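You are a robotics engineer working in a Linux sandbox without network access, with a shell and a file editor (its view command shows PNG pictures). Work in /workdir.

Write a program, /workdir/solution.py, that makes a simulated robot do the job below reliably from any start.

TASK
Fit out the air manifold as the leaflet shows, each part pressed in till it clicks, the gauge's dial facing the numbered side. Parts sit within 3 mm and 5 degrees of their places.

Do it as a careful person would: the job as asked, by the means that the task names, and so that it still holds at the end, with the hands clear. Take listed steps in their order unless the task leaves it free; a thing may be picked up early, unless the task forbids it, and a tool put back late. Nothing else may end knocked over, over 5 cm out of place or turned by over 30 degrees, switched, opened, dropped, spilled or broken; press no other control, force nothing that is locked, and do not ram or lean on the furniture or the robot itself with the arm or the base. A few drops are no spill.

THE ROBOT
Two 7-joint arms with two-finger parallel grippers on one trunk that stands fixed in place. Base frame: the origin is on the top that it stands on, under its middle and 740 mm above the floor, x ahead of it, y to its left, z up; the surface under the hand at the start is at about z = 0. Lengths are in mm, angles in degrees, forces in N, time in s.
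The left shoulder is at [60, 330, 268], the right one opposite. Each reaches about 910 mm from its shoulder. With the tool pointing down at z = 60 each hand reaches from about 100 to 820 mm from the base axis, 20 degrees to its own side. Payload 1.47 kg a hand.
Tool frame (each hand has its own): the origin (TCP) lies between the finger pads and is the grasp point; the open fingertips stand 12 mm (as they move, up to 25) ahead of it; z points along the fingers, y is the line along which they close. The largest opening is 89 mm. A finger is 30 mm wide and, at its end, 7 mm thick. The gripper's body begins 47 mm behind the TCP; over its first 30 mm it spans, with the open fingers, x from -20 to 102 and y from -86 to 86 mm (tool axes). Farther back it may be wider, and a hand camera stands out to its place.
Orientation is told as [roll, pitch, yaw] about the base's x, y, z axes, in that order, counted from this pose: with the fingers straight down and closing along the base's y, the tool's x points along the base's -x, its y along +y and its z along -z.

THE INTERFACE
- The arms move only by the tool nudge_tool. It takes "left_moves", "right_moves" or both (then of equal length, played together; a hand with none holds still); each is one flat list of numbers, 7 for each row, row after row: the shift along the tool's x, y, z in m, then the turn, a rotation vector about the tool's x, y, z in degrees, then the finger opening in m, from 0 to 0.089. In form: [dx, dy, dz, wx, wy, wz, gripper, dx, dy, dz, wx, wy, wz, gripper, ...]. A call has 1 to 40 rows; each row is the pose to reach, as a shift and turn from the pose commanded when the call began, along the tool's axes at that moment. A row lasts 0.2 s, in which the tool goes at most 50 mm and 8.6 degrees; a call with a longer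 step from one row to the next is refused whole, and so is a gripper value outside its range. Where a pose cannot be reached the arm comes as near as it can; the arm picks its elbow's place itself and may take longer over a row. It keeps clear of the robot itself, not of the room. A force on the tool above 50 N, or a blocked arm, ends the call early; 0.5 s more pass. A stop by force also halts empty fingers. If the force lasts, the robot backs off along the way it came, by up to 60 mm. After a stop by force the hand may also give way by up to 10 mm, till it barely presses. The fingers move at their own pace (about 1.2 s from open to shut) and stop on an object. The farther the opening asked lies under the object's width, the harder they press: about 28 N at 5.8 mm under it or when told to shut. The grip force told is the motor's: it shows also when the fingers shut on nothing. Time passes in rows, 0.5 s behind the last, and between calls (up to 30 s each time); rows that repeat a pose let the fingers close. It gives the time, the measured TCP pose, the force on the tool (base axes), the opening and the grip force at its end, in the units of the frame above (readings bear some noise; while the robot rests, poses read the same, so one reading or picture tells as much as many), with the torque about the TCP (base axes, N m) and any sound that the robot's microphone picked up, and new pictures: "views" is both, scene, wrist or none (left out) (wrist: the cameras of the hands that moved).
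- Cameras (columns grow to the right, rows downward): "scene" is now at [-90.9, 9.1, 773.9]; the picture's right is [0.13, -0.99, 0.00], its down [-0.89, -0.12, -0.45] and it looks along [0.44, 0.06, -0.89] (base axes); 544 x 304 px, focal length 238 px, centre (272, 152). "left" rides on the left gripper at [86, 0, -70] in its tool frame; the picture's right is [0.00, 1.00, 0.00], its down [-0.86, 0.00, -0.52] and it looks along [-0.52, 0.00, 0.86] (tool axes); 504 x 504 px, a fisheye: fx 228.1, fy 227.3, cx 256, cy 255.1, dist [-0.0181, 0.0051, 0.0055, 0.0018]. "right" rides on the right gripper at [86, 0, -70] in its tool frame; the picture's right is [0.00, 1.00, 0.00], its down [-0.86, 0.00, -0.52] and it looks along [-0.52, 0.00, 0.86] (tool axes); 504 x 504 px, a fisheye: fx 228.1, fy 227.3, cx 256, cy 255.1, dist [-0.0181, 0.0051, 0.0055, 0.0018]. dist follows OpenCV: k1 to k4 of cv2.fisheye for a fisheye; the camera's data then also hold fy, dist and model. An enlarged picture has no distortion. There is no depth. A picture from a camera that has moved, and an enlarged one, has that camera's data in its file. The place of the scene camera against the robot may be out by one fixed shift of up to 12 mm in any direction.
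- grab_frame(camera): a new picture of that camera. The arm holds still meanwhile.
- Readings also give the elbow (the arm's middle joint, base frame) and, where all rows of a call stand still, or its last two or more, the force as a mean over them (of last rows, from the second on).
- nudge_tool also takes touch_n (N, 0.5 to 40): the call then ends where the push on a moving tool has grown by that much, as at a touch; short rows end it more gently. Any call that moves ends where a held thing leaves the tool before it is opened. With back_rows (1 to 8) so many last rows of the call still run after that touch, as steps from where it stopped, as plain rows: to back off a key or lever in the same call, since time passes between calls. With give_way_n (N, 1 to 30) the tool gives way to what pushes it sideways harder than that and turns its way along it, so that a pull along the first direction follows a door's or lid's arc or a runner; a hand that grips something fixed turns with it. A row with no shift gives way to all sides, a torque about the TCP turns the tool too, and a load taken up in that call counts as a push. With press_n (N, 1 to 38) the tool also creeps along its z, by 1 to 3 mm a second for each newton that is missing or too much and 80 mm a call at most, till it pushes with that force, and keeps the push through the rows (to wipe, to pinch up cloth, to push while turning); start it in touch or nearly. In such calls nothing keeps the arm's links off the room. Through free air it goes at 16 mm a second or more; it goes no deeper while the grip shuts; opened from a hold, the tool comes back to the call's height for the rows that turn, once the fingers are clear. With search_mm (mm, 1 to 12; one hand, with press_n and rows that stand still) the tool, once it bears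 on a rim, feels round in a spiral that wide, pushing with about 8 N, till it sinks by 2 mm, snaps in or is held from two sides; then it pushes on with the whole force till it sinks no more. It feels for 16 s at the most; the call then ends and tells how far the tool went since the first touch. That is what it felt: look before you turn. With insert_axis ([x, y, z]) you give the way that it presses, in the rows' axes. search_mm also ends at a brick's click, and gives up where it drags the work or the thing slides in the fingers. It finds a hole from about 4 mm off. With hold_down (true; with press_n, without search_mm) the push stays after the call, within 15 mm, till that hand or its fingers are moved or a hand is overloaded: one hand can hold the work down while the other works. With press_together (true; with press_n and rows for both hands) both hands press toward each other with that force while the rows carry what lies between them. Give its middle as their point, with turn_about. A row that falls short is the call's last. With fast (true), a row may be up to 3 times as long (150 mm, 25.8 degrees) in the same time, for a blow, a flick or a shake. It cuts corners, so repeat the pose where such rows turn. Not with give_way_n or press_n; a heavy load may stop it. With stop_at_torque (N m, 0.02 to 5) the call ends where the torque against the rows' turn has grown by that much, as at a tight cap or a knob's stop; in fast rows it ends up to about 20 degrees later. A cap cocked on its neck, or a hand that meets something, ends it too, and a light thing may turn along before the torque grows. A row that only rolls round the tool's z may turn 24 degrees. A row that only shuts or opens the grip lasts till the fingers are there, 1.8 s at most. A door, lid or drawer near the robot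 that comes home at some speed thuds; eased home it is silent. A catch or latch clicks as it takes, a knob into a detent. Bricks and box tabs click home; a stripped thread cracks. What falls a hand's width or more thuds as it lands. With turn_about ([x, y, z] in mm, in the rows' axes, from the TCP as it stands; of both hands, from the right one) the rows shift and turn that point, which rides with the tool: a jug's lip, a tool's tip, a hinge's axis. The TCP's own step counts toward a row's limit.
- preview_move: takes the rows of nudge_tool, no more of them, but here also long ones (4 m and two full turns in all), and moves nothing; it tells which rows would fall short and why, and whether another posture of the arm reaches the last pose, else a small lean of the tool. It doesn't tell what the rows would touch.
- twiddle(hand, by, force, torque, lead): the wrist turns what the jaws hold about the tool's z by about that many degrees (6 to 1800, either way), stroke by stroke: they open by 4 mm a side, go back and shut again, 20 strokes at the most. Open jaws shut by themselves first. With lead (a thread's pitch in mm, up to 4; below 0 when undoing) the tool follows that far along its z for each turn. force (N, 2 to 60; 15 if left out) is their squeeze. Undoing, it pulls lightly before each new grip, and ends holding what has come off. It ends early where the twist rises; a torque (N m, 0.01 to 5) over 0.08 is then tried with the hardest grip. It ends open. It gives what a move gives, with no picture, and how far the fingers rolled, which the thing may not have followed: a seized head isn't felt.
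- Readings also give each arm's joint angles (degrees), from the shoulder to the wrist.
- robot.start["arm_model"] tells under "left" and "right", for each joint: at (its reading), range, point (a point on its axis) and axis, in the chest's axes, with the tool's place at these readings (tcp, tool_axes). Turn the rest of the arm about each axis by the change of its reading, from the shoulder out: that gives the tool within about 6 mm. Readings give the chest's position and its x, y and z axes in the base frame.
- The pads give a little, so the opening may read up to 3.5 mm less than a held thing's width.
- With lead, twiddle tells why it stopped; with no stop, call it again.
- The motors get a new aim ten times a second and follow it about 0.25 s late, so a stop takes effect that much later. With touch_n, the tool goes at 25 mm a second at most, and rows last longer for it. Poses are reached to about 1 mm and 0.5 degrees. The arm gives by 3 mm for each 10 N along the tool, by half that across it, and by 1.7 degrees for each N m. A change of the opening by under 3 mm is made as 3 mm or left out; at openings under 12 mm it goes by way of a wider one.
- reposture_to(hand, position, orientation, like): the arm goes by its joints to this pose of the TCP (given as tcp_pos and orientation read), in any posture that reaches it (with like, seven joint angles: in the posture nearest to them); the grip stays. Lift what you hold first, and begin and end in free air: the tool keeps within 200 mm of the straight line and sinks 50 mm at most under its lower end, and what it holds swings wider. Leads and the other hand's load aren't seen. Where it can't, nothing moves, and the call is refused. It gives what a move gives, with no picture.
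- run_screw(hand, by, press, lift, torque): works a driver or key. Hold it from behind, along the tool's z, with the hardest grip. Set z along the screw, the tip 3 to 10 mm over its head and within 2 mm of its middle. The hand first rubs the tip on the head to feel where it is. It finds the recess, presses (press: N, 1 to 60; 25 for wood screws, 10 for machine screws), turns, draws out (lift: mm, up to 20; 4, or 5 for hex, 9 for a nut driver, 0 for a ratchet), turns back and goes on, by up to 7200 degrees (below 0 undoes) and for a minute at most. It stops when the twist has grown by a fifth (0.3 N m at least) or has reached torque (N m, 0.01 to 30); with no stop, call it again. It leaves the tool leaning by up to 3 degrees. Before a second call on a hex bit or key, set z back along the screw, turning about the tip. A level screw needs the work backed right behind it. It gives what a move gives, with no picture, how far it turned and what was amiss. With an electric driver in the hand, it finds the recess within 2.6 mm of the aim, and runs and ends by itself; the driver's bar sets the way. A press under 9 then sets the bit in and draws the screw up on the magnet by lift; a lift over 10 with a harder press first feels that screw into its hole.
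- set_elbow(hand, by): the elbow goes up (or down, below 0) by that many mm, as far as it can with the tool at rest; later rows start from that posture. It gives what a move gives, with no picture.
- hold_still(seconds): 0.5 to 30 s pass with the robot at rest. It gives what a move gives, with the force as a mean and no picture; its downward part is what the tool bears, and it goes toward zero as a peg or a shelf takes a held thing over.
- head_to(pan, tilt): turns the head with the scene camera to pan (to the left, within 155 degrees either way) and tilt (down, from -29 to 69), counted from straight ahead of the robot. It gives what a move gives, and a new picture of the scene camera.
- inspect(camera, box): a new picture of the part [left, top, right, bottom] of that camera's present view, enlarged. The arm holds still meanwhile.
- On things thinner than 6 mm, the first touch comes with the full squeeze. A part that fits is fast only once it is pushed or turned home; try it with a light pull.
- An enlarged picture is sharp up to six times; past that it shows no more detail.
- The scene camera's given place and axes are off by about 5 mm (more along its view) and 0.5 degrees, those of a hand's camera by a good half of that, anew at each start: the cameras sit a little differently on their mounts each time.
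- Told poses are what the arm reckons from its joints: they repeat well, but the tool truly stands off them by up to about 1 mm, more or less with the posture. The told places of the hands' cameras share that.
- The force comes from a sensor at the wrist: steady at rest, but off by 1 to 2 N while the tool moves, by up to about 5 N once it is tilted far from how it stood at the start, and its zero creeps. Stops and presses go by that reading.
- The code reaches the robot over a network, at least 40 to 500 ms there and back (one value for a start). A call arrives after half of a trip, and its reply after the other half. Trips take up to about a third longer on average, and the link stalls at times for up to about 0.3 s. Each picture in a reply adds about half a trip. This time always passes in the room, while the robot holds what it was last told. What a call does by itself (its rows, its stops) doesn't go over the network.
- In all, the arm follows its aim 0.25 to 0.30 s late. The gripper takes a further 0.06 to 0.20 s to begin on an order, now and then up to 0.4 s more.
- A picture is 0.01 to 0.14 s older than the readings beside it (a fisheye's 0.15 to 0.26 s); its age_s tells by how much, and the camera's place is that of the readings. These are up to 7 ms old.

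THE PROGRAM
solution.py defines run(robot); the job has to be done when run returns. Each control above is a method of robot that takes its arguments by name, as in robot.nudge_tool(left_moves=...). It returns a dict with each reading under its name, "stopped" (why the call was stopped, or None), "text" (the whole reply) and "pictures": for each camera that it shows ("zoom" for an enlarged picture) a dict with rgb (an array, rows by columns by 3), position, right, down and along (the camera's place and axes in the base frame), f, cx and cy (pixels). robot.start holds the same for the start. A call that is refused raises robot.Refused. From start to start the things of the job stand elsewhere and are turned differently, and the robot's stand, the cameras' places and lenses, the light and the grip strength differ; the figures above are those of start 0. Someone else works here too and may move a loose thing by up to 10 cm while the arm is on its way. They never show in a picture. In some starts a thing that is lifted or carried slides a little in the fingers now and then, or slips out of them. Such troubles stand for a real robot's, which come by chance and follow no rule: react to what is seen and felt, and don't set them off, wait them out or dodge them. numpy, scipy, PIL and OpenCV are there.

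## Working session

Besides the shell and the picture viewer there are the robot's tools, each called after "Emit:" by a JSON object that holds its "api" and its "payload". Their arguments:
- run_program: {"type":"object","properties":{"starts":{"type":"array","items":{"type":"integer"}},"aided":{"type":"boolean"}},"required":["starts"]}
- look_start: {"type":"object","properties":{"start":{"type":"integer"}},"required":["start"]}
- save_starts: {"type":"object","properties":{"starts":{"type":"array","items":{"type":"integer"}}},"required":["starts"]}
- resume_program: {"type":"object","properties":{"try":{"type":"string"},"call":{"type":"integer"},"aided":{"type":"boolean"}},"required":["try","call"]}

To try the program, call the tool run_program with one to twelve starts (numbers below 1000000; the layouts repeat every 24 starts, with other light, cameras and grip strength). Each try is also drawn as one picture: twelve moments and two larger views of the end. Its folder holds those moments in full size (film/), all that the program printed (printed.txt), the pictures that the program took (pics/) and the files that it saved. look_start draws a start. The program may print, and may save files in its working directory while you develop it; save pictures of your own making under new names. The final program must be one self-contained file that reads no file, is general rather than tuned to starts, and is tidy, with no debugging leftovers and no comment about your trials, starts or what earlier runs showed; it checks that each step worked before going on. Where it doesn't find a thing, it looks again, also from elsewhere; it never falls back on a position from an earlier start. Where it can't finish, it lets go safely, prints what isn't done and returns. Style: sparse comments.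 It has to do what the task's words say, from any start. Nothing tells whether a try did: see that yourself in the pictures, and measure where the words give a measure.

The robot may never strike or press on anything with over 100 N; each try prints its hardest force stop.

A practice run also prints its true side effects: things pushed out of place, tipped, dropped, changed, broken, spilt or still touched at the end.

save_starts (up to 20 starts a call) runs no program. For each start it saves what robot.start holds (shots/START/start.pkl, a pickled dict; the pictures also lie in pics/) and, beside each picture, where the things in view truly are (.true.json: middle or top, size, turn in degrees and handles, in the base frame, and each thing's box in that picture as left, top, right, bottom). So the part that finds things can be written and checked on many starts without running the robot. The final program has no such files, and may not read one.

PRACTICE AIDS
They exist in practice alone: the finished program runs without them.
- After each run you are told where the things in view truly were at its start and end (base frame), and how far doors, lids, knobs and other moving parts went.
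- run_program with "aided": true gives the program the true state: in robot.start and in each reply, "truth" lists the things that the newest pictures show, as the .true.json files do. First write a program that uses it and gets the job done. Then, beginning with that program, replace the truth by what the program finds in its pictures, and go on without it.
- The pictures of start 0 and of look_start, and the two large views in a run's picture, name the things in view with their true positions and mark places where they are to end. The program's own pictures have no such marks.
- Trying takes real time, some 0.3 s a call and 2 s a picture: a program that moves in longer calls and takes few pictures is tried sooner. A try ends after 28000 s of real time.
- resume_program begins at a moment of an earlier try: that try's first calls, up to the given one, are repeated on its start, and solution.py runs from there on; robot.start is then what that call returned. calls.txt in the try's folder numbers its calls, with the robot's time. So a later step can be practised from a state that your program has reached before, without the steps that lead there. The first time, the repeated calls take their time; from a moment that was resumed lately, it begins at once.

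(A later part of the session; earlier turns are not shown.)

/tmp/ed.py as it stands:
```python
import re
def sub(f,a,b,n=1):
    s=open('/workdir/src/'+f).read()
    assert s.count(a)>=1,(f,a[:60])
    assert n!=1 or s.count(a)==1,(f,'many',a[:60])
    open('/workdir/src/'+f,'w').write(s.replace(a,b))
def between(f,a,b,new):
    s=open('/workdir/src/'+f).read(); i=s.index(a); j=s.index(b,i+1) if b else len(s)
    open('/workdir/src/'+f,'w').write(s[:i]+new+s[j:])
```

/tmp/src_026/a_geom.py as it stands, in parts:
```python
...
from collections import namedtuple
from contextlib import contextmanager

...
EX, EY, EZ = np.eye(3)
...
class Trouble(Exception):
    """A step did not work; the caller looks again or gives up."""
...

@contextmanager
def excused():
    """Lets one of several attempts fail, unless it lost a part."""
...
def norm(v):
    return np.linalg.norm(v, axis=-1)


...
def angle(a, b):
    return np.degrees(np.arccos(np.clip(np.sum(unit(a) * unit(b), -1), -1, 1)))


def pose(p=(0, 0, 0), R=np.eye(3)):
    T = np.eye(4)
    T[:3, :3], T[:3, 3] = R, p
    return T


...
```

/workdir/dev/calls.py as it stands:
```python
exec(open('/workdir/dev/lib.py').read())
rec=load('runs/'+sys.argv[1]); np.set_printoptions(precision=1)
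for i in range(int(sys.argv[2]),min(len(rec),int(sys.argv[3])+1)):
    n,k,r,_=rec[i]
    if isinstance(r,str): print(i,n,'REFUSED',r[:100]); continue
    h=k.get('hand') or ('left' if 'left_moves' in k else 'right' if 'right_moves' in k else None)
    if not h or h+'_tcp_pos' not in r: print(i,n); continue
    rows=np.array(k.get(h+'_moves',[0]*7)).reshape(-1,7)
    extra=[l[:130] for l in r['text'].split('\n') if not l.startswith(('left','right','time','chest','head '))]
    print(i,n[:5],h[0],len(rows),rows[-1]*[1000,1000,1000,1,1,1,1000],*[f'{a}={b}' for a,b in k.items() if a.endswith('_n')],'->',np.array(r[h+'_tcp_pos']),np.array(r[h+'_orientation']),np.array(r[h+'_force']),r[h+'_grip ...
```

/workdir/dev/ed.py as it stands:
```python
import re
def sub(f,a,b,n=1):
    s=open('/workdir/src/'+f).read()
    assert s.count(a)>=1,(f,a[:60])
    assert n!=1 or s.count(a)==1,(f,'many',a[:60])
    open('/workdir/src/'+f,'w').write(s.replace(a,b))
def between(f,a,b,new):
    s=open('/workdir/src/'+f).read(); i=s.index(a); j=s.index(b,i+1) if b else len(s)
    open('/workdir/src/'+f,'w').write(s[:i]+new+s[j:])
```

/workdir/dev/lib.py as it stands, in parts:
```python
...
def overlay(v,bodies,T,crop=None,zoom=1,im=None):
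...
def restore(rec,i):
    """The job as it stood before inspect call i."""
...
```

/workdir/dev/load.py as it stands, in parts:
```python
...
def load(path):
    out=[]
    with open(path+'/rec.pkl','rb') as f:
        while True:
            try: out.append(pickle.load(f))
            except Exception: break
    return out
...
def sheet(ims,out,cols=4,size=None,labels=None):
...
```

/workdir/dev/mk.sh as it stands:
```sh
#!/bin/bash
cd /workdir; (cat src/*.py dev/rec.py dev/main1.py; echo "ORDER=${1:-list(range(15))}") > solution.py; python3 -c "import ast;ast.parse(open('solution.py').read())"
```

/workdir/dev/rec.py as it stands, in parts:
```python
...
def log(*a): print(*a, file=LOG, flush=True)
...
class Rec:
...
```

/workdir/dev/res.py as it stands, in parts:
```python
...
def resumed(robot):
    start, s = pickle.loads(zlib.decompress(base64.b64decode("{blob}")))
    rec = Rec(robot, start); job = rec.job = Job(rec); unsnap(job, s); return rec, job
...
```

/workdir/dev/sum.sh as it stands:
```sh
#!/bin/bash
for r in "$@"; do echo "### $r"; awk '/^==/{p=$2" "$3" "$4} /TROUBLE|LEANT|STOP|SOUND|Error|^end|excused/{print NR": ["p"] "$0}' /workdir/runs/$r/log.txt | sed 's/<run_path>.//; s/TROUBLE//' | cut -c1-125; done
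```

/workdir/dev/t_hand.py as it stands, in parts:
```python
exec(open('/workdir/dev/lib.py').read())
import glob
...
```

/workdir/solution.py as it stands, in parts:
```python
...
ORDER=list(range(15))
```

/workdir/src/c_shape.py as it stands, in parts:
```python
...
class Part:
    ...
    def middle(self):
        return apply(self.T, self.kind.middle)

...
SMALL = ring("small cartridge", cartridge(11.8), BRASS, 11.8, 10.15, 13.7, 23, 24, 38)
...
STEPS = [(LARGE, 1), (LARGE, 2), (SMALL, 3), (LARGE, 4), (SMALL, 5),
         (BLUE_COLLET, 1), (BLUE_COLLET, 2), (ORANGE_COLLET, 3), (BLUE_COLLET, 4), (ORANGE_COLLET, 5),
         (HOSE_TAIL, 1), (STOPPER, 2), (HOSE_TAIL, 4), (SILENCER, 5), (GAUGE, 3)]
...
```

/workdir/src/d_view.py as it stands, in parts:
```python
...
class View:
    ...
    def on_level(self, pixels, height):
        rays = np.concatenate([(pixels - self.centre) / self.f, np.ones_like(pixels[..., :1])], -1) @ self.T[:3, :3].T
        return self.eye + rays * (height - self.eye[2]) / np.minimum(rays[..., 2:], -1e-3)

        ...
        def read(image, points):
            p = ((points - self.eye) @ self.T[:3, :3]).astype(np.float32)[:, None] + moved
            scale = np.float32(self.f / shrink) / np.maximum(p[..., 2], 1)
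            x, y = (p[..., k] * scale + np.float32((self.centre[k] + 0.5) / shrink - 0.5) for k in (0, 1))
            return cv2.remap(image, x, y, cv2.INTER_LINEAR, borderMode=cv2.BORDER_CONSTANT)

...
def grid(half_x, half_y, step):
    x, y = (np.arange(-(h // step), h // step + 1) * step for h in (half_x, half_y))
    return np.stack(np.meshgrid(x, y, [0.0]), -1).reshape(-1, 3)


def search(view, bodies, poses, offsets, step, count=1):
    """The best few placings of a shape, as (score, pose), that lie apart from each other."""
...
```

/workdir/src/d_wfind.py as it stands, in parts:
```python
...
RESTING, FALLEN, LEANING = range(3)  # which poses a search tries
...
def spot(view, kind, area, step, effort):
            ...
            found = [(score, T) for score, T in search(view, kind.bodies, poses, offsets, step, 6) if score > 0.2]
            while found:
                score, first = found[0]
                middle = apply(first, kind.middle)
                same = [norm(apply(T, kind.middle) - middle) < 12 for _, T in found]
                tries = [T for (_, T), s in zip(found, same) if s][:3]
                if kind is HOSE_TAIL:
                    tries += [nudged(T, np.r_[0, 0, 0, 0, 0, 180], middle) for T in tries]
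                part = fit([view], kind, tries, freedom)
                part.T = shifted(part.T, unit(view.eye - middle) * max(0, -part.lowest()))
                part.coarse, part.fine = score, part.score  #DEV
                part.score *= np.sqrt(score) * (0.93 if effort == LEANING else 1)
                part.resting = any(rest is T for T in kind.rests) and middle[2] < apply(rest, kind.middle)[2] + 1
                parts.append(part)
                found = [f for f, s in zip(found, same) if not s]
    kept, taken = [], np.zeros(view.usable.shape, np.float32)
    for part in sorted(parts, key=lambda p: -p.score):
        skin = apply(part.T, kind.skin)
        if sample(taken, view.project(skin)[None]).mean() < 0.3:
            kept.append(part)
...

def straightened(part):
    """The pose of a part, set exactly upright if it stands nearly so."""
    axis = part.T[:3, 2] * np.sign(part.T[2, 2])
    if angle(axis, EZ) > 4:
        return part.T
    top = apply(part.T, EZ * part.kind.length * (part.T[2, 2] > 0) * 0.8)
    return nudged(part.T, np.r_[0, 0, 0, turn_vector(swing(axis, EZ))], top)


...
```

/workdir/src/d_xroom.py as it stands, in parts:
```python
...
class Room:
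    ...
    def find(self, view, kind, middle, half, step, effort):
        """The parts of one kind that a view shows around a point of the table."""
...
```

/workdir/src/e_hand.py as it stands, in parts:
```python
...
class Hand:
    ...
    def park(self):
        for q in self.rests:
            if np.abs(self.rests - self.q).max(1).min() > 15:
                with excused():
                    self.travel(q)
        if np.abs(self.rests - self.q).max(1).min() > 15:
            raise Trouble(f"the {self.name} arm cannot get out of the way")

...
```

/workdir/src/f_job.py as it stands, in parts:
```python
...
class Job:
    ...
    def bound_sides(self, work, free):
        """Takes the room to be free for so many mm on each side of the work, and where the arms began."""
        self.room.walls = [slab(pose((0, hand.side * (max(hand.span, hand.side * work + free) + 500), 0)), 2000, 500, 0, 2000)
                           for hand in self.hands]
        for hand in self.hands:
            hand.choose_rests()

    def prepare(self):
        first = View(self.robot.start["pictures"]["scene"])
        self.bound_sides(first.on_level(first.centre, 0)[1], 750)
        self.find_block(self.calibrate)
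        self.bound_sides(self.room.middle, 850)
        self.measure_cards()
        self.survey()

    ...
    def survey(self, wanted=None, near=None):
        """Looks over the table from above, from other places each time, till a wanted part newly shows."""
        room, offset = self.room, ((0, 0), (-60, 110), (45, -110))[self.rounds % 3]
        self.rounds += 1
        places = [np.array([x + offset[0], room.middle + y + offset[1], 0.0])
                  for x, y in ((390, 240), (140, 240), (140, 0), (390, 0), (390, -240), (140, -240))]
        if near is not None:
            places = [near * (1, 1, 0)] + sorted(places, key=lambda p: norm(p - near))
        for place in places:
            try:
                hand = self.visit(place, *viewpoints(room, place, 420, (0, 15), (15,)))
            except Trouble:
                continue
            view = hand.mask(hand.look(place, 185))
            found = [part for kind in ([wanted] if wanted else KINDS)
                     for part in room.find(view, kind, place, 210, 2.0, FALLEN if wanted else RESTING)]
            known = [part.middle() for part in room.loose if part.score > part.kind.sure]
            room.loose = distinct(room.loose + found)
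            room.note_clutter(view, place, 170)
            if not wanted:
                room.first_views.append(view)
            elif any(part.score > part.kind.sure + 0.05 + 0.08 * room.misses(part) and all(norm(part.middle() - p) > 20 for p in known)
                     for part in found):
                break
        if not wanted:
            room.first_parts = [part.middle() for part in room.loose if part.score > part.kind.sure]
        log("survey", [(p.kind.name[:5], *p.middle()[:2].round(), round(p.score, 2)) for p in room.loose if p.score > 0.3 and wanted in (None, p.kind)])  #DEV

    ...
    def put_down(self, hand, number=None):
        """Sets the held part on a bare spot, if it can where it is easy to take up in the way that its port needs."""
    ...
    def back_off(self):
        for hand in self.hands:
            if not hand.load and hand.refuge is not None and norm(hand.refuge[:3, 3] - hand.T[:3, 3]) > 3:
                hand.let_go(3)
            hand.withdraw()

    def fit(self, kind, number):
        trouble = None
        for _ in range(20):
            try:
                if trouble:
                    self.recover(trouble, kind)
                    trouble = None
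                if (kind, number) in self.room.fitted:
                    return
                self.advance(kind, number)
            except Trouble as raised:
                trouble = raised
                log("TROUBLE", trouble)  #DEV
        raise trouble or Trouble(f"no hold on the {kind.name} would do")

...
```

```bash
cd /workdir && cat > /tmp/v.py <<'E'
exec(open('/workdir/dev/lib.py').read())
rec=load('runs/031_start7')
ims=[]
for i in [i for i,r in enumerate(rec) if r[0]=='inspect' and 236<i<320]:
    job,hand,view=restore(rec,i)
    c=view.on_level(np.array([[252.,252]]),10)[0]
    if hand.load or not 205<norm(view.eye-c)<250: continue
    tr=[t for t in rec[i][2]['truth'] if 'small' in t['name'] and norm(np.array(t['centre'])-c)<25]
    if not tr: continue
    ps=job.room.find(view,SMALL,c,30,1.2,RESTING); p=ps[0]
    T0=search(view,SMALL.bodies,[pose()],grid(6,6,1.2)+p.T[:3,3]*(1,1,0),1.2,3)
    a=fit([view],SMALL,[T for _,T in T0],(3,3,0.3,0.3,0.3,1)); b=fit([view],SMALL,[T for _,T in T0],(3,3,1,3,3,6))
    print(i,round(p.coarse,2),round(p.fine,2),round(angle(p.T[:3,2],EZ)),'stiff',round(a.score,2),a.middle()-tr[0]['centre'],'loose',round(b.score,2),[round(s,2) for s,_ in T0])
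    ims+=[overlay(view,SMALL.bodies,p.T,70,2.5),overlay(view,SMALL.bodies,a.T,70,2.5)]
sheet(ims,'/tmp/b.png',4)
E
python3 /tmp/v.py
```

```text
250 0.58 0.57 3 stiff 0.32 [ 1.12  0.46 -0.52] loose 0.46 [0.52, 0.45, 0.4]
256 0.69 0.73 1 stiff 0.71 [ 0.02 -0.48 -0.75] loose 0.73 [0.7, 0.62, 0.55]
273 0.68 0.5 3 stiff 0.66 [ 0.52  0.03 -0.76] loose 0.73 [0.68, 0.61, 0.57]
284 0.86 0.73 1 stiff 0.71 [ 0.83 -0.18 -0.62] loose 0.72 [0.87, 0.63, 0.63]
304 0.59 0.53 3 stiff 0.35 [ 1.07 -1.2  -0.49] loose 0.38 [0.55, 0.49, 0.48]
308 0.66 0.76 1 stiff 0.7 [ 0.09 -1.16 -0.89] loose 0.76 [0.67, 0.62, 0.6]
```

View /tmp/b.png

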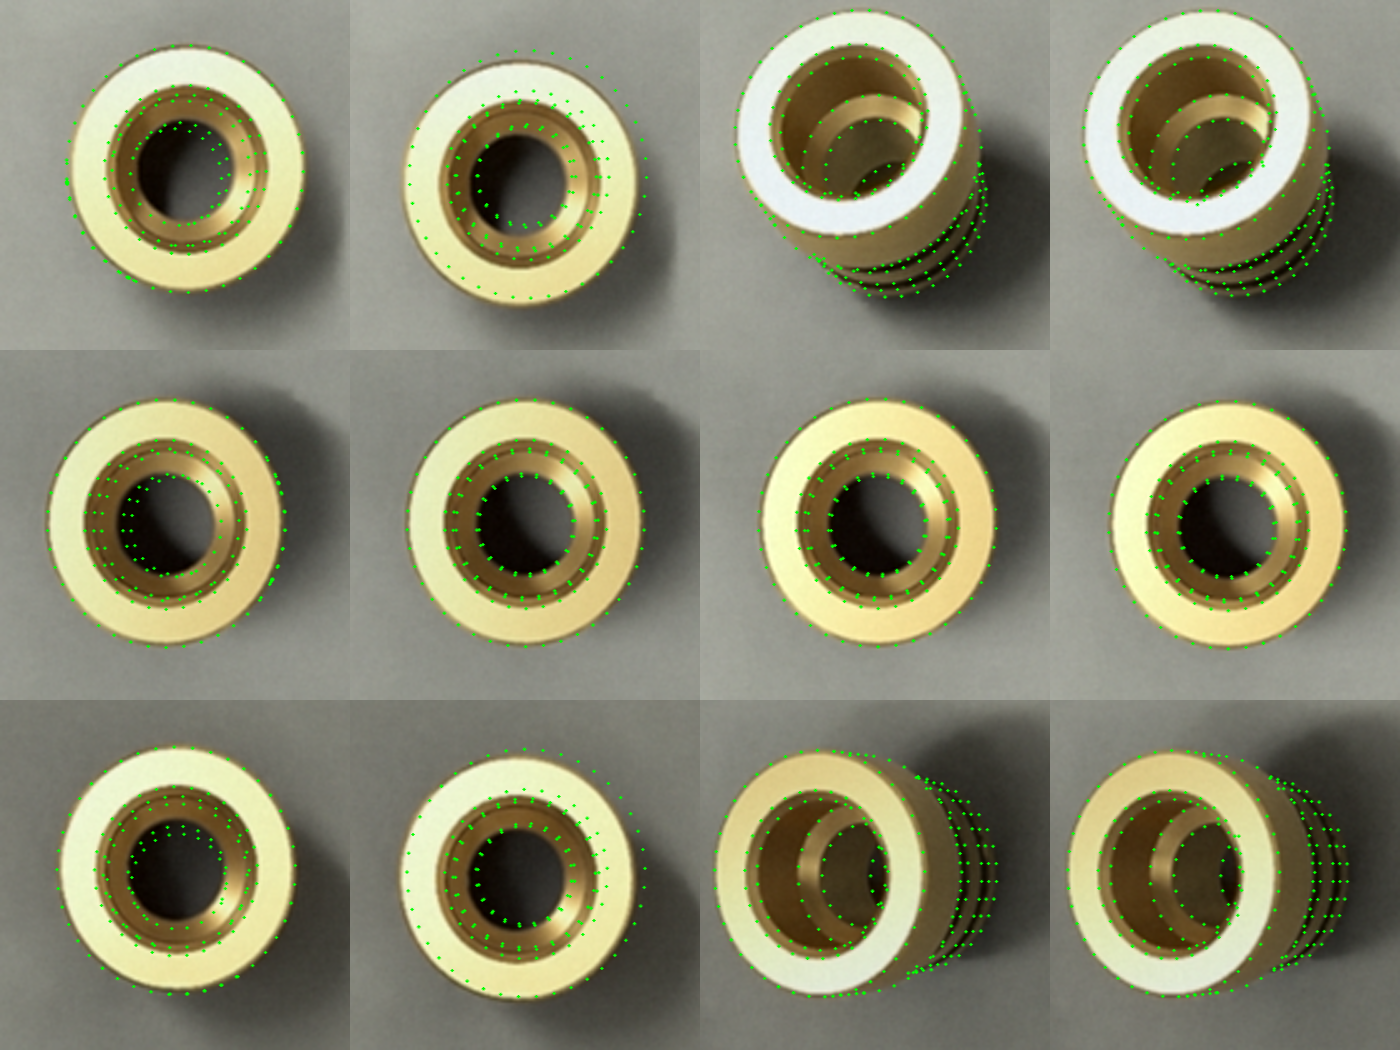

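```bash
cd /workdir && cat > /tmp/e.py <<'E'
exec(open('/workdir/dev/ed.py').read())
sub('d_wfind.py','''def straightened(part):
    """The pose of a part, set exactly upright if it stands nearly so."""
    axis = part.T[:3, 2] * np.sign(part.T[2, 2])
    if angle(axis, EZ) > 4:''','''def straightened(part, within=4.0):
    """The pose of a part, set exactly upright if it stands nearly so."""
    axis = part.T[:3, 2] * np.sign(part.T[2, 2])
    if angle(axis, EZ) > within:''')
sub('d_wfind.py','''                part = fit([view], kind, tries, freedom)
''','''                part = fit([view], kind, tries, freedom)
                if 1.5 < angle(part.T[:3, 2], EZ) < 10 and part.score > 0.3:
                    part = max(part, fit([view], kind, [straightened(part, 10)], freedom), key=lambda p: p.score)
''')
E
python3 /tmp/e.py; python3 /tmp/v.py; sed -n '175,200p;262,285p;360,380p' runs/031_start8/log.txt | cut -c1-180
```

```text
250 0.58 0.73 0 stiff 0.31 [ 1.03 -1.06 -0.49] loose 0.3 [0.54, 0.45, 0.43]
256 0.69 0.73 1 stiff 0.71 [ 0.02 -0.48 -0.75] loose 0.73 [0.7, 0.62, 0.55]
273 0.68 0.78 1 stiff 0.59 [ 0.74  0.35 -0.71] loose 0.55 [0.7, 0.64, 0.59]
284 0.86 0.73 1 stiff 0.71 [ 0.83 -0.18 -0.62] loose 0.72 [0.87, 0.63, 0.63]
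304 0.59 0.78 0 stiff 0.62 [ 0.13 -1.07 -0.73] loose 0.55 [0.55, 0.5, 0.47]
308 0.66 0.76 1 stiff 0.7 [ 0.09 -1.16 -0.89] loose 0.76 [0.67, 0.62, 0.6]
== blue collet 4 951 669.7 342
examine blue collet [('blue ', array([425.6, -48.4,   9.9]), 0.91, 0.84, 2)] TRUE[-0.6  0.4 -0.9] 0
grasp right head 4.2 33.5 1.8
   tipped 0.61 0.6
second [425.3 -48.6   8.8] [-0.1  0.  -1. ] 0.51 0.3 TRUE[-0.3  0.6  0.2] 0
   third 0.7 TRUE[0.5 0.7 0.6] 0
   down 0.257324338780313 [-0.1 -0.   0.3] [ 0.6 -0.2 -0.5]
   take blue collet 23.5 23.7 [ 0.6 -0.1 -0.4]
STOP 354 nudge_tool stopped in row 5 (right hand): the held thing left the tool; the commanded pose is now the measured one
TROUBLE the blue collet slipped out of the right hand
survey [('blue ', np.float64(430.0), np.float64(-45.0), np.float64(0.7))]
examine blue collet [('blue ', array([431.3, -44.9,  10.2]), 0.88, 0.83, 0)] TRUE[-1.3 -0.1 -1.2] 0
grasp right head 2.7 33.5 -1.0
   tipped 0.57 0.53
second [430.9 -44.8   8.7] [-0.3  0.1 -1.6] 0.37 1.9 TRUE[-0.9 -0.2  0.3] 0
   third 0.7 TRUE[-0.2 -0.1  0.7] 0
   down 0.1706945692072097 [ 0.1 -0.1  0.2] [ 0.7 -0.3 -0.2]
   take blue collet 23.5 23.7 [ 0.7 -0.3 -0.1]
port 4 [0.2 0.  0.1] -0.19 0.84
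in hand blue collet [ 0.7  1.4 -0.8] [ 0.1 -0.  -0.1] 0.81 [ 57  57  53  23  57  57   6  -1  -6   5 -12]
    TRUE[-0.7 -0.1 -0.1] 0
   rim 0.6
in hand blue collet [ 0.  -0.  -0.1] [ 0.1 -0.3 -0. ] 0.79 [58 58 58 58 58 58  2 58 -1 -1 -2]
   insert 1.4 of 6.5 [0.2 0.4 1.4]
STOP 378 nudge_tool stopped in row 6 (right hand): it sank and bears again, or is held from two sides; the commanded pose is now the measured one
   bear {'press_n': 9, 'search_mm': 3.5} [314.6  41.6  73.8] [ 0.4 -0.5  1.5] False
meet [342.6 -75.5 159. ] [ 0.6 -0.  -0.8] [-0.4  0.8 -0.4] (np.float64(0.8274835362062998), np.int64(218))
taker [ 1.7 -3.4  1. ] 0.37 TRUE[-6.1  2.  -1.7] 68
   in -0.09458634470435077 [ 0.   0.  -0.2] [ 0.5 -0.7  0.4]
   take stopper 16.8 16.5 [-2.   1.3  4.6]
REFUSED 495 reposture_to it found no way there; nothing moved
STOP 499 reposture_to stopped (right hand): the held thing left the tool; the commanded pose is now the measured one
SOUND 499 heard: thud
TROUBLE the stopper slipped out of the right hand
survey [('stopp', np.float64(465.0), np.float64(171.0), np.float64(0.64))]
examine stopper [('stopp', array([465.6, 169.6,   9.6]), 0.61, 0.69, 85)] TRUE[-1.6  0.4  0.4] 83
grasp left move 29.3 52.0 30.2
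   tipped 0.59 0.57
second [465.4 169.7   9.5] [-0.1  0.1 -0.2] 0.56 83.3 TRUE[-1.4  0.3  0.5] 83
   third 0.56 TRUE[-1.3  0.1  0.6] 83
   down -0.5455672495434021 [-0.  -0.2 -0.5] [-0.6 -0.5  0.3]
   take stopper 42 42.9 [-0.6 -0.3  0.5]
in hand stopper [0.2 0.1 1. ] [-0.2 -0.  -0.5] 0.72 [48 35 44 33 48 49 28 45 49 26 42]
    TRUE[-0.9  0.   1.3] 84
put stopper [381.2   3.9  31.2] -0.6
posture off 525 [-13.5   0.1  13.2   0.    0.7  -0.2  -0.5] [ 35.6  -2.8 -21.9 131.9 -19.6  80.4 -94.2]
REFUSED 527 reposture_to it found no way there; nothing moved
REFUSED 529 reposture_to it found no way there; nothing moved
   excused: <run_path>.Refusal: reposture_to was refused: it found no way there; nothing moved
REFUSED 530 reposture_to it found no way there; nothing moved
    TRUE[-1.1 -0.2  0.5] 0
   rim 0.2
in hand hose tail [ 0. -0. -0.] [ 0.   0.2 -0. ] 0.6 [40 -4 40 35 40 40 11 -4 -2 39 12]
   insert 19.9 of 20.5 [ 0.7  0.3 19.9]
   top [-0.1  0.4  1.7] [ 0.4 -0.7  0.4] False
   bear {'press_n': 35, 'give_way_n': 3} [316.1  38.1 107.4] [-0.9 -3.2 28. ] True
HOME hose tail 4 True 0.3 [-2.8 -3.3]
== silencer 5 1963 1365.1 722
examine silencer [('silen', array([148.6, 251.9,   8.7]), 0.71, 0.68, 91)] TRUE[-0.6  0.1 -0.7] 90
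grasp right move 19.0 25.0 17.7
   tipped 0.62 0.61
second [148.5 251.8   8.6] [-0.  -0.1 -0. ] 0.49 91.0 TRUE[-0.5  0.2 -0.6] 90
   third 0.49 TRUE[-0.7  0.6 -0.3] 90
   down 0.17087674914138928 [-0.3  0.2  0.2] [ 0.4 -0.6 -0.2]
STOP 733 nudge_tool stopped in row 3 (right hand): the held thing left the tool; the commanded pose is now the measured one
   take silencer 15.0 8.1 [ 0.2 -1.1  1.5]
TROUBLE the silencer is not between the fingers
examine silencer [('silen', array([139.1, 253.4,   8.7]), 0.7, 0.66, 91)] TRUE[-1.1  0.6 -0.7] 90
grasp right move 22.1 25.0 20.7
   tipped 0.54 0.54
second [138.9 253.2   8.7] [-0.2 -0.2 -0. ] 0.45 90.4 TRUE[-0.9  0.8 -0.7] 90
```

```bash
cd /workdir && ls dev; cat dev/main2.py dev/mk2.sh dev/res.py 2>/dev/null | head -60; python3 dev/calls.py 031_start3 803 812 | sed 's/  */ /g; s/stopped in row.*/touch/' | cut -c1-150
```

```text
base.py
brief.sh
calls.py
ed.py
fitc.py
inhand.py
last.sh
lg.sh
lib.py
load.py
main1.py
mk.sh
probe.py
probe_an.py
rec.py
refus.py
res.py
sum.sh
survey1.py
survey2.py
t_hand.py
t_ins.py
t_plan.py
tails.py
tune.py
tune2.py
tune3.py
x.sh
"""usage: res.py RUN CALL main.py  -- builds a solution.py that resumes the job as it stood at an inspect call"""
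import sys,glob,base64,zlib; sys.path.insert(0,'/workdir/dev')
from load import *
rec=load('runs/'+sys.argv[1]); i=int(sys.argv[2]); assert rec[i][0]=='inspect'
start=dict(rec[0][2]); start.pop('truth',None); start['pictures']={c:{**{k:v for k,v in p.items() if k!='png'},'rgb':np.zeros((504,1,1),'u1')} for c,p in start['pictures'].items()}
blob=base64.b64encode(zlib.compress(pickle.dumps((start,rec[i][3])))).decode()
s=''.join(open(f).read() for f in sorted(glob.glob('src/*.py'))+['dev/rec.py'])
s+=f'''
import base64, zlib
def resumed(robot):
    start, s = pickle.loads(zlib.decompress(base64.b64decode("{blob}")))
    rec = Rec(robot, start); job = rec.job = Job(rec); unsnap(job, s); return rec, job
'''+open(sys.argv[3]).read()
open('solution.py','w').write(s); compile(s,'s','exec')
803 nudge r 4 [-20. -0.9 51.2 0. 0. -0. 13. ] -> [424.3 -9.1 93.6] [ 1. 21.5 -89.8] [ 0. 0.7 -0.4] 20.1
804 nudge r 8 [-9.4 -0.4 24.2 0. 0. 0. 13. ] touch_n=3 -> [424.5 -9. 68.3] [ 1. 21.5 -89.8] [0.6 0.2 0.2] 20.1
805 nudge r 3 [ 0. 0. 0. 0. 0. 0. 28.1] -> [424.6 -9.1 67.2] [ 1. 21.5 -89.8] [ 0.2 0.5 -0.1] 27.9
806 nudge r 3 [ 18. 0.8 -45.6 0. 0. 0. 28.1] -> [424.3 -9.5 116.5] [ 1.1 21.5 -89.8] [ 0.1 0.4 -0.1] 27.9
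807 repos r 1 [0 0 0 0 0 0 0] -> [462.3 20.7 157.9] [ 9.1 -1.2 -43.2] [ 0.2 0.5 -0.2] 27.9
808 repos r 1 [0 0 0 0 0 0 0] -> [407.8 42.1 175. ] [-18.9 -18.2 0.5] [0.1 0.6 0.2] 27.9
809 inspect
810 repos r 1 [0 0 0 0 0 0 0] -> [458.2 -60.6 330.3] [ 0. 15.1 -59.9] [0. 0.9 0.2] 27.9
811 inspect
812 repos r 1 [0 0 0 0 0 0 0] -> [423.4 4. 329.9] [ -0.2 15. -59.9] [ 0.4 0.7 -0.2] 27.9
```

```bash
cd /workdir && cat > /tmp/e.py <<'E'
exec(open('/workdir/dev/ed.py').read())
sub('a_geom.py','''@contextmanager
def excused():''','''# A picture that shows too little may also fail in the arithmetic.
FAILURES = (Trouble, ArithmeticError, LookupError, ValueError, cv2.error)


@contextmanager
def excused():''')
sub('f_job.py','''            except Trouble as raised:
                trouble = raised
                log("TROUBLE", trouble)  #DEV
''','''            except FAILURES as raised:
                trouble = raised
                log("TROUBLE", trouble, "" if isinstance(trouble, Trouble) else traceback.format_exc())  #DEV
''')
sub('f_job.py','''        room, offset = self.room, ((0, 0), (-60, 110), (45, -110))[self.rounds % 3]
''','''        if self.rounds > 45:
            raise Trouble("the table has been searched often enough")
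        room, offset = self.room, ((0, 0), (-60, 110), (45, -110))[self.rounds % 3]
''')
s=open('/workdir/src/f_job.py').read().rstrip('\n')+'''

    def finish(self):
        """Sets down whatever is still held, and moves both hands clear."""
        for hand in self.hands:
            for _ in range(3):
                with suppress(*FAILURES):
                    self.back_off()
                    if hand.load:
                        self.put_down(hand)
                    hand.park()
                    break


def run(robot):
    job = Job(robot)
    robot.job = job  #DEV
    try:
        job.prepare()
        for kind, number in STEPS:
            if STEPS.index((kind, number)) not in ORDER: continue  #DEV
            log("==", kind.name, number, round(time.time() - BEGUN), robot.last["time"], robot.n)  #DEV
            LIMIT[0] = time.time() + 1100  #DEV
            job.fit(kind, number)
    except FAILURES as trouble:
        log(traceback.format_exc())  #DEV
        print(f"Stopped: {trouble}.")
    job.finish()
    for kind, number in STEPS:
        if (kind, number) not in job.room.fitted:
            print(f"Not done: the {kind.name} in port {number}.")
'''
open('/workdir/src/f_job.py','w').write(s)
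sub('a_geom.py','from contextlib import contextmanager','from contextlib import contextmanager, suppress')
E
python3 /tmp/e.py; cat > dev/main1.py <<'E'


BEGUN = time.time(); real_run = run
def run(robot):
    rec=Rec(robot)
    try: real_run(rec)
    except Exception: log(traceback.format_exc())
    log('end',round(time.time()-BEGUN),rec.last['time'],rec.n)
E
cat > dev/main2.py <<'E'

def run(robot):
    rec, job = resumed(robot); t=time.time(); LIMIT[0]=t+1200
    try:
        job.bound_sides(job.room.middle, 850)
        for kind, n in STEPS:
            if (kind, n) not in job.room.fitted: log('==', kind.name, n); job.fit(kind, n)
        job.finish()
    except Exception: log(traceback.format_exc())
    log('end',round(time.time()-t),rec.last['time'],rec.n)
E
python3 dev/res.py 031_start3 809 dev/main2.py
```

```text
(no output)
```

Emit:
{"api": "resume_program", "payload": {"try": "031_start3", "call": 809, "aided": true}}

```text
start 3: the program ran to its end; ended at 1497 s after 58 calls; force stops 0; side effects: none; picture: runs/032_start3/film.png
truly, at the start (base frame, mm): red manifold block middle [340.0, 59.0, 19.0], turned 84.0 degrees; large brass cartridge middle [447.0, 306.0, 12.0], turned -146.0 degrees; blue release collet middle [438.0, 251.0, 9.0], turned 123.0 degrees; large brass cartridge middle [124.0, 130.0, 12.0], turned 87.0 degrees; blue release collet middle [236.0, 156.0, 10.0], turned 130.0 degrees; small brass cartridge middle [61.0, 248.0, 12.0], turned -117.0 degrees; orange release collet middle [329.0, 376.0, 9.0], turned 162.0 degrees; large brass cartridge middle [222.0, 360.0, 12.0], turned 87.0 degrees; blue release collet middle [233.0, -246.0, 9.0], turned -51.0 degrees; small brass cartridge middle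 [468.0, 88.0, 12.0], turned 85.0 degrees; orange release collet middle [144.0, 53.0, 9.0], turned 105.0 degrees; push-in hose tail middle [108.0, -171.0, 9.0], turned -56.0 degrees; push-in hose tail middle [421.0, -58.0, 9.0], turned 153.0 degrees; yellow blanking stopper middle [106.0, -20.0, 10.0], turned 100.0 degrees; sintered bronze silencer middle [160.0, 235.0, 8.0], turned 63.0 degrees; black pressure gauge middle [310.0, -230.0, 10.0], turned -116.0 degrees
truly, at the end (base frame, mm): red manifold block middle [340.0, 57.0, 19.0], turned 84.0 degrees; large brass cartridge middle [332.0, -20.0, 36.0], turned 163.0 degrees; blue release collet middle [332.0, -20.0, 47.0], turned 72.0 degrees; large brass cartridge middle [344.0, 99.0, 36.0], turned 38.0 degrees; blue release collet middle [344.0, 99.0, 47.0], turned 154.0 degrees; small brass cartridge middle [348.0, 139.0, 36.0], turned -1.0 degrees; orange release collet middle [348.0, 139.0, 47.0], turned 157.0 degrees; large brass cartridge middle [336.0, 19.0, 36.0], turned 35.0 degrees; blue release collet middle [336.0, 19.0, 47.0], turned 48.0 degrees; small brass cartridge middle [340.0, 59.0, 36.0], turned 64.0 degrees; orange release collet middle [340.0, 59.0, 47.0], turned 99.0 degrees; push-in hose tail middle [344.0, 99.0, 58.0], turned 161.0 degrees; push-in hose tail middle [332.0, -20.0, 58.0], turned 163.0 degrees; yellow blanking stopper middle [336.0, 19.0, 53.0], turned -163.0 degrees; sintered bronze silencer middle [348.0, 139.0, 57.0], turned 91.0 degrees; black pressure gauge middle [340.0, 59.0, 69.0], turned 85.0 degrees
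```

```bash
cd /workdir && cut -c1-200 runs/032_start3/log.txt; dev/mk.sh
```

```text
== gauge 3
examine gauge [('gauge', array([428.9,  -2.3,  10.6]), 0.48, 0.26, 86), ('gauge', array([408.3,  23.7,  10.6]), 0.3, 0.14, 91)] TRUE[-0.9 -0.7  4.4] 73
examine gauge [('gauge', array([427.6,  -2.6,  14.9]), 0.73, 0.69, 74), ('gauge', array([409.3,  27.2,   9.9]), 0.31, 0.16, 89)] TRUE[ 0.4 -0.4  0.1] 73
REFUSED 4 reposture_to it found no way there; nothing moved
grasp right stem 7.5 20.0 4.4
   tipped 0.6 0.28
second [428.   -2.7  14.9] [ 0.4 -0.1 -0. ] 0.56 74.0 TRUE[ 0.  -0.3  0.1] 73
   third 0.62 TRUE[-0.  -0.1  0. ] 73
   down 0.38016810123414935 [-0.3  0.3  0.4] [0.1 0.6 0.1]
   take gauge 10 9.5 [0.  0.8 0.2]
in hand gauge [ 0.1  0.6 -0. ] [ 0.2 -0.1 -0.5] 0.5 [20 28 17 23 28 26 15 11 20 23 13]
    TRUE[-0.9  1.  -0.1] 73
in hand gauge [ 1.  -0.6  1. ] [-0.1 -0.1 -0.1] 0.45 [ 3  9 11  3 18 20  4  8  4  7  5]
    TRUE[-0.8  0.   0.4] 39
meet [257.5  66.3 139.8] [ 0.7  0.2 -0.7] [-0.3 -0.6 -0.8] (np.float64(2.6614249368388325), np.int64(94))
taker [ 0.   0.6 -0.1] 0.58 TRUE[-1.3  0.7 -0. ] 39
   in -0.867666628036026 [ 0.  -0.5 -0.7] [-0.8 -1.2 -0.6]
   take gauge 20 20.1 [-1.  -0.2 -0.5]
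port 3 [-1.   1.4 -0.7] 0.4 0.67
in hand gauge [-1.5 -0.3 -0.5] [0.3 0.1 0.6] 0.71 [ 48  38  46  24  28  46 -10 -12 -10 -15  -8]
    TRUE[-0.4  1.   0.6] 1
   rim -0.2
in hand gauge [ 0. -0.  0.] [ 0.  -0.  -0.1] 0.72 [ 52  51  50  33  52  50  -5  -3 -13 -17   8]
   insert 20.1 of 20.5 [ 0.2  0.1 20.1]
   bear {'press_n': 32, 'give_way_n': 3} [339.6  57.2 100.2] [-3.1  0.2 28.7] True
   top [0.3 1.  0.3] [-0.6 -0.2  1. ] True
HOME gauge 3 True 0.4 [0.3 1. ]
end 147 1497.0 58
```

Emit:
{"api": "run_program", "payload": {"starts": [11,6], "aided": true}}

```text
start 11: the program ran to its end; ended at 1293 s after 752 calls; force stops 0; side effects: none; picture: runs/033_start11/film.png
truly, at the start (base frame, mm): red manifold block middle [320.0, 384.0, 19.0], turned -88.0 degrees; large brass cartridge middle [143.0, 627.0, 12.0], turned -138.0 degrees; blue release collet middle [72.0, 429.0, 9.0], turned 42.0 degrees; large brass cartridge middle [170.0, 573.0, 12.0], turned -171.0 degrees; blue release collet middle [124.0, 106.0, 9.0], turned -113.0 degrees; small brass cartridge middle [429.0, 563.0, 12.0], turned 18.0 degrees; orange release collet middle [451.0, 227.0, 9.0], turned 44.0 degrees; large brass cartridge middle [445.0, 380.0, 12.0], turned -110.0 degrees; blue release collet middle [176.0, 108.0, 9.0], turned -47.0 degrees; small brass cartridge middle [447.0, 617.0, 12.0], turned 57.0 degrees; orange release collet middle [131.0, 410.0, 9.0], turned 55.0 degrees; push-in hose tail middle [363.0, 260.0, 9.0], turned 64.0 degrees; push-in hose tail middle [404.0, 437.0, 9.0], turned -95.0 degrees; yellow blanking stopper middle [166.0, 198.0, 10.0], turned -105.0 degrees; sintered bronze silencer middle [400.0, 337.0, 8.0], turned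 2.0 degrees; black pressure gauge middle [96.0, 191.0, 10.0], turned -30.0 degrees
truly, at the end (base frame, mm): red manifold block middle [319.0, 383.0, 19.0], turned -89.0 degrees; large brass cartridge middle [320.0, 341.0, 36.0], turned 162.0 degrees; blue release collet middle [320.0, 341.0, 47.0], turned 149.0 degrees; large brass cartridge middle [317.0, 461.0, 36.0], turned 114.0 degrees; blue release collet middle [318.0, 421.0, 47.0], turned 55.0 degrees; small brass cartridge middle [319.0, 381.0, 36.0], turned -54.0 degrees; orange release collet middle [319.0, 381.0, 47.0], turned 30.0 degrees; large brass cartridge middle [318.0, 421.0, 36.0], turned -153.0 degrees; blue release collet middle [317.0, 461.0, 47.0], turned 60.0 degrees; small brass cartridge middle [321.0, 301.0, 36.0], turned -2.0 degrees; orange release collet middle [321.0, 301.0, 47.0], turned -154.0 degrees; push-in hose tail middle [320.0, 341.0, 58.0], turned 169.0 degrees; push-in hose tail middle [317.0, 461.0, 58.0], turned 170.0 degrees; yellow blanking stopper middle [318.0, 421.0, 53.0], turned -178.0 degrees; sintered bronze silencer middle [321.0, 301.0, 57.0], turned 92.0 degrees; black pressure gauge middle [319.0, 381.0, 69.0], turned -88.0 degrees

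start 6: the program ran to its end; ended at 1258 s after 738 calls; force stops 0; side effects: none; picture: runs/033_start6/film.png
truly, at the start (base frame, mm): red manifold block middle [322.0, 289.0, 19.0], turned -92.0 degrees; large brass cartridge middle [135.0, 560.0, 12.0], turned 36.0 degrees; blue release collet middle [420.0, 241.0, 9.0], turned 126.0 degrees; large brass cartridge middle [336.0, 569.0, 12.0], turned -50.0 degrees; blue release collet middle [113.0, -35.0, 9.0], turned 164.0 degrees; small brass cartridge middle [419.0, 446.0, 12.0], turned 151.0 degrees; orange release collet middle [419.0, 123.0, 9.0], turned -28.0 degrees; large brass cartridge middle [433.0, 549.0, 12.0], turned 30.0 degrees; blue release collet middle [135.0, 151.0, 9.0], turned -123.0 degrees; small brass cartridge middle [405.0, 498.0, 12.0], turned -128.0 degrees; orange release collet middle [164.0, 267.0, 9.0], turned -8.0 degrees; push-in hose tail middle [74.0, 193.0, 9.0], turned 23.0 degrees; push-in hose tail middle [402.0, 348.0, 9.0], turned 166.0 degrees; yellow blanking stopper middle [291.0, 153.0, 10.0], turned -16.0 degrees; sintered bronze silencer middle [60.0, 478.0, 8.0], turned -72.0 degrees; black pressure gauge middle [435.0, 22.0, 10.0], turned -166.0 degrees
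truly, at the end (base frame, mm): red manifold block middle [322.0, 290.0, 19.0], turned -92.0 degrees; large brass cartridge middle [324.0, 327.0, 36.0], turned 19.0 degrees; blue release collet middle [325.0, 367.0, 47.0], turned 93.0 degrees; large brass cartridge middle [320.0, 247.0, 36.0], turned -51.0 degrees; blue release collet middle [320.0, 247.0, 47.0], turned -138.0 degrees; small brass cartridge middle [319.0, 207.0, 36.0], turned 73.0 degrees; orange release collet middle [322.0, 287.0, 47.0], turned -46.0 degrees; large brass cartridge middle [325.0, 367.0, 36.0], turned 13.0 degrees; blue release collet middle [324.0, 327.0, 47.0], turned -155.0 degrees; small brass cartridge middle [322.0, 287.0, 36.0], turned 140.0 degrees; orange release collet middle [319.0, 207.0, 47.0], turned -55.0 degrees; push-in hose tail middle [325.0, 367.0, 58.0], turned 99.0 degrees; push-in hose tail middle [320.0, 247.0, 58.0], turned 166.0 degrees; yellow blanking stopper middle [324.0, 327.0, 53.0], turned 178.0 degrees; sintered bronze silencer middle [319.0, 207.0, 57.0], turned 177.0 degrees; black pressure gauge middle [322.0, 287.0, 69.0], turned -93.0 degrees
```

```bash
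cd /workdir; dev/sum.sh 033_start11 033_start6; grep -h HOME runs/03[13]_start*/log.txt | awk '{print $(NF-3), $(NF-2), $(NF-1), $NF}' | grep -c False; grep -h "HOME" runs/03[13]_start*/log.txt | grep False; cp -r src /tmp/src_033
```

```text
### 033_start11
376: [gauge 3 1462] end 1589 1293.3 752
### 033_start6
369: [gauge 3 1378] end 1535 1258.2 738
0
```

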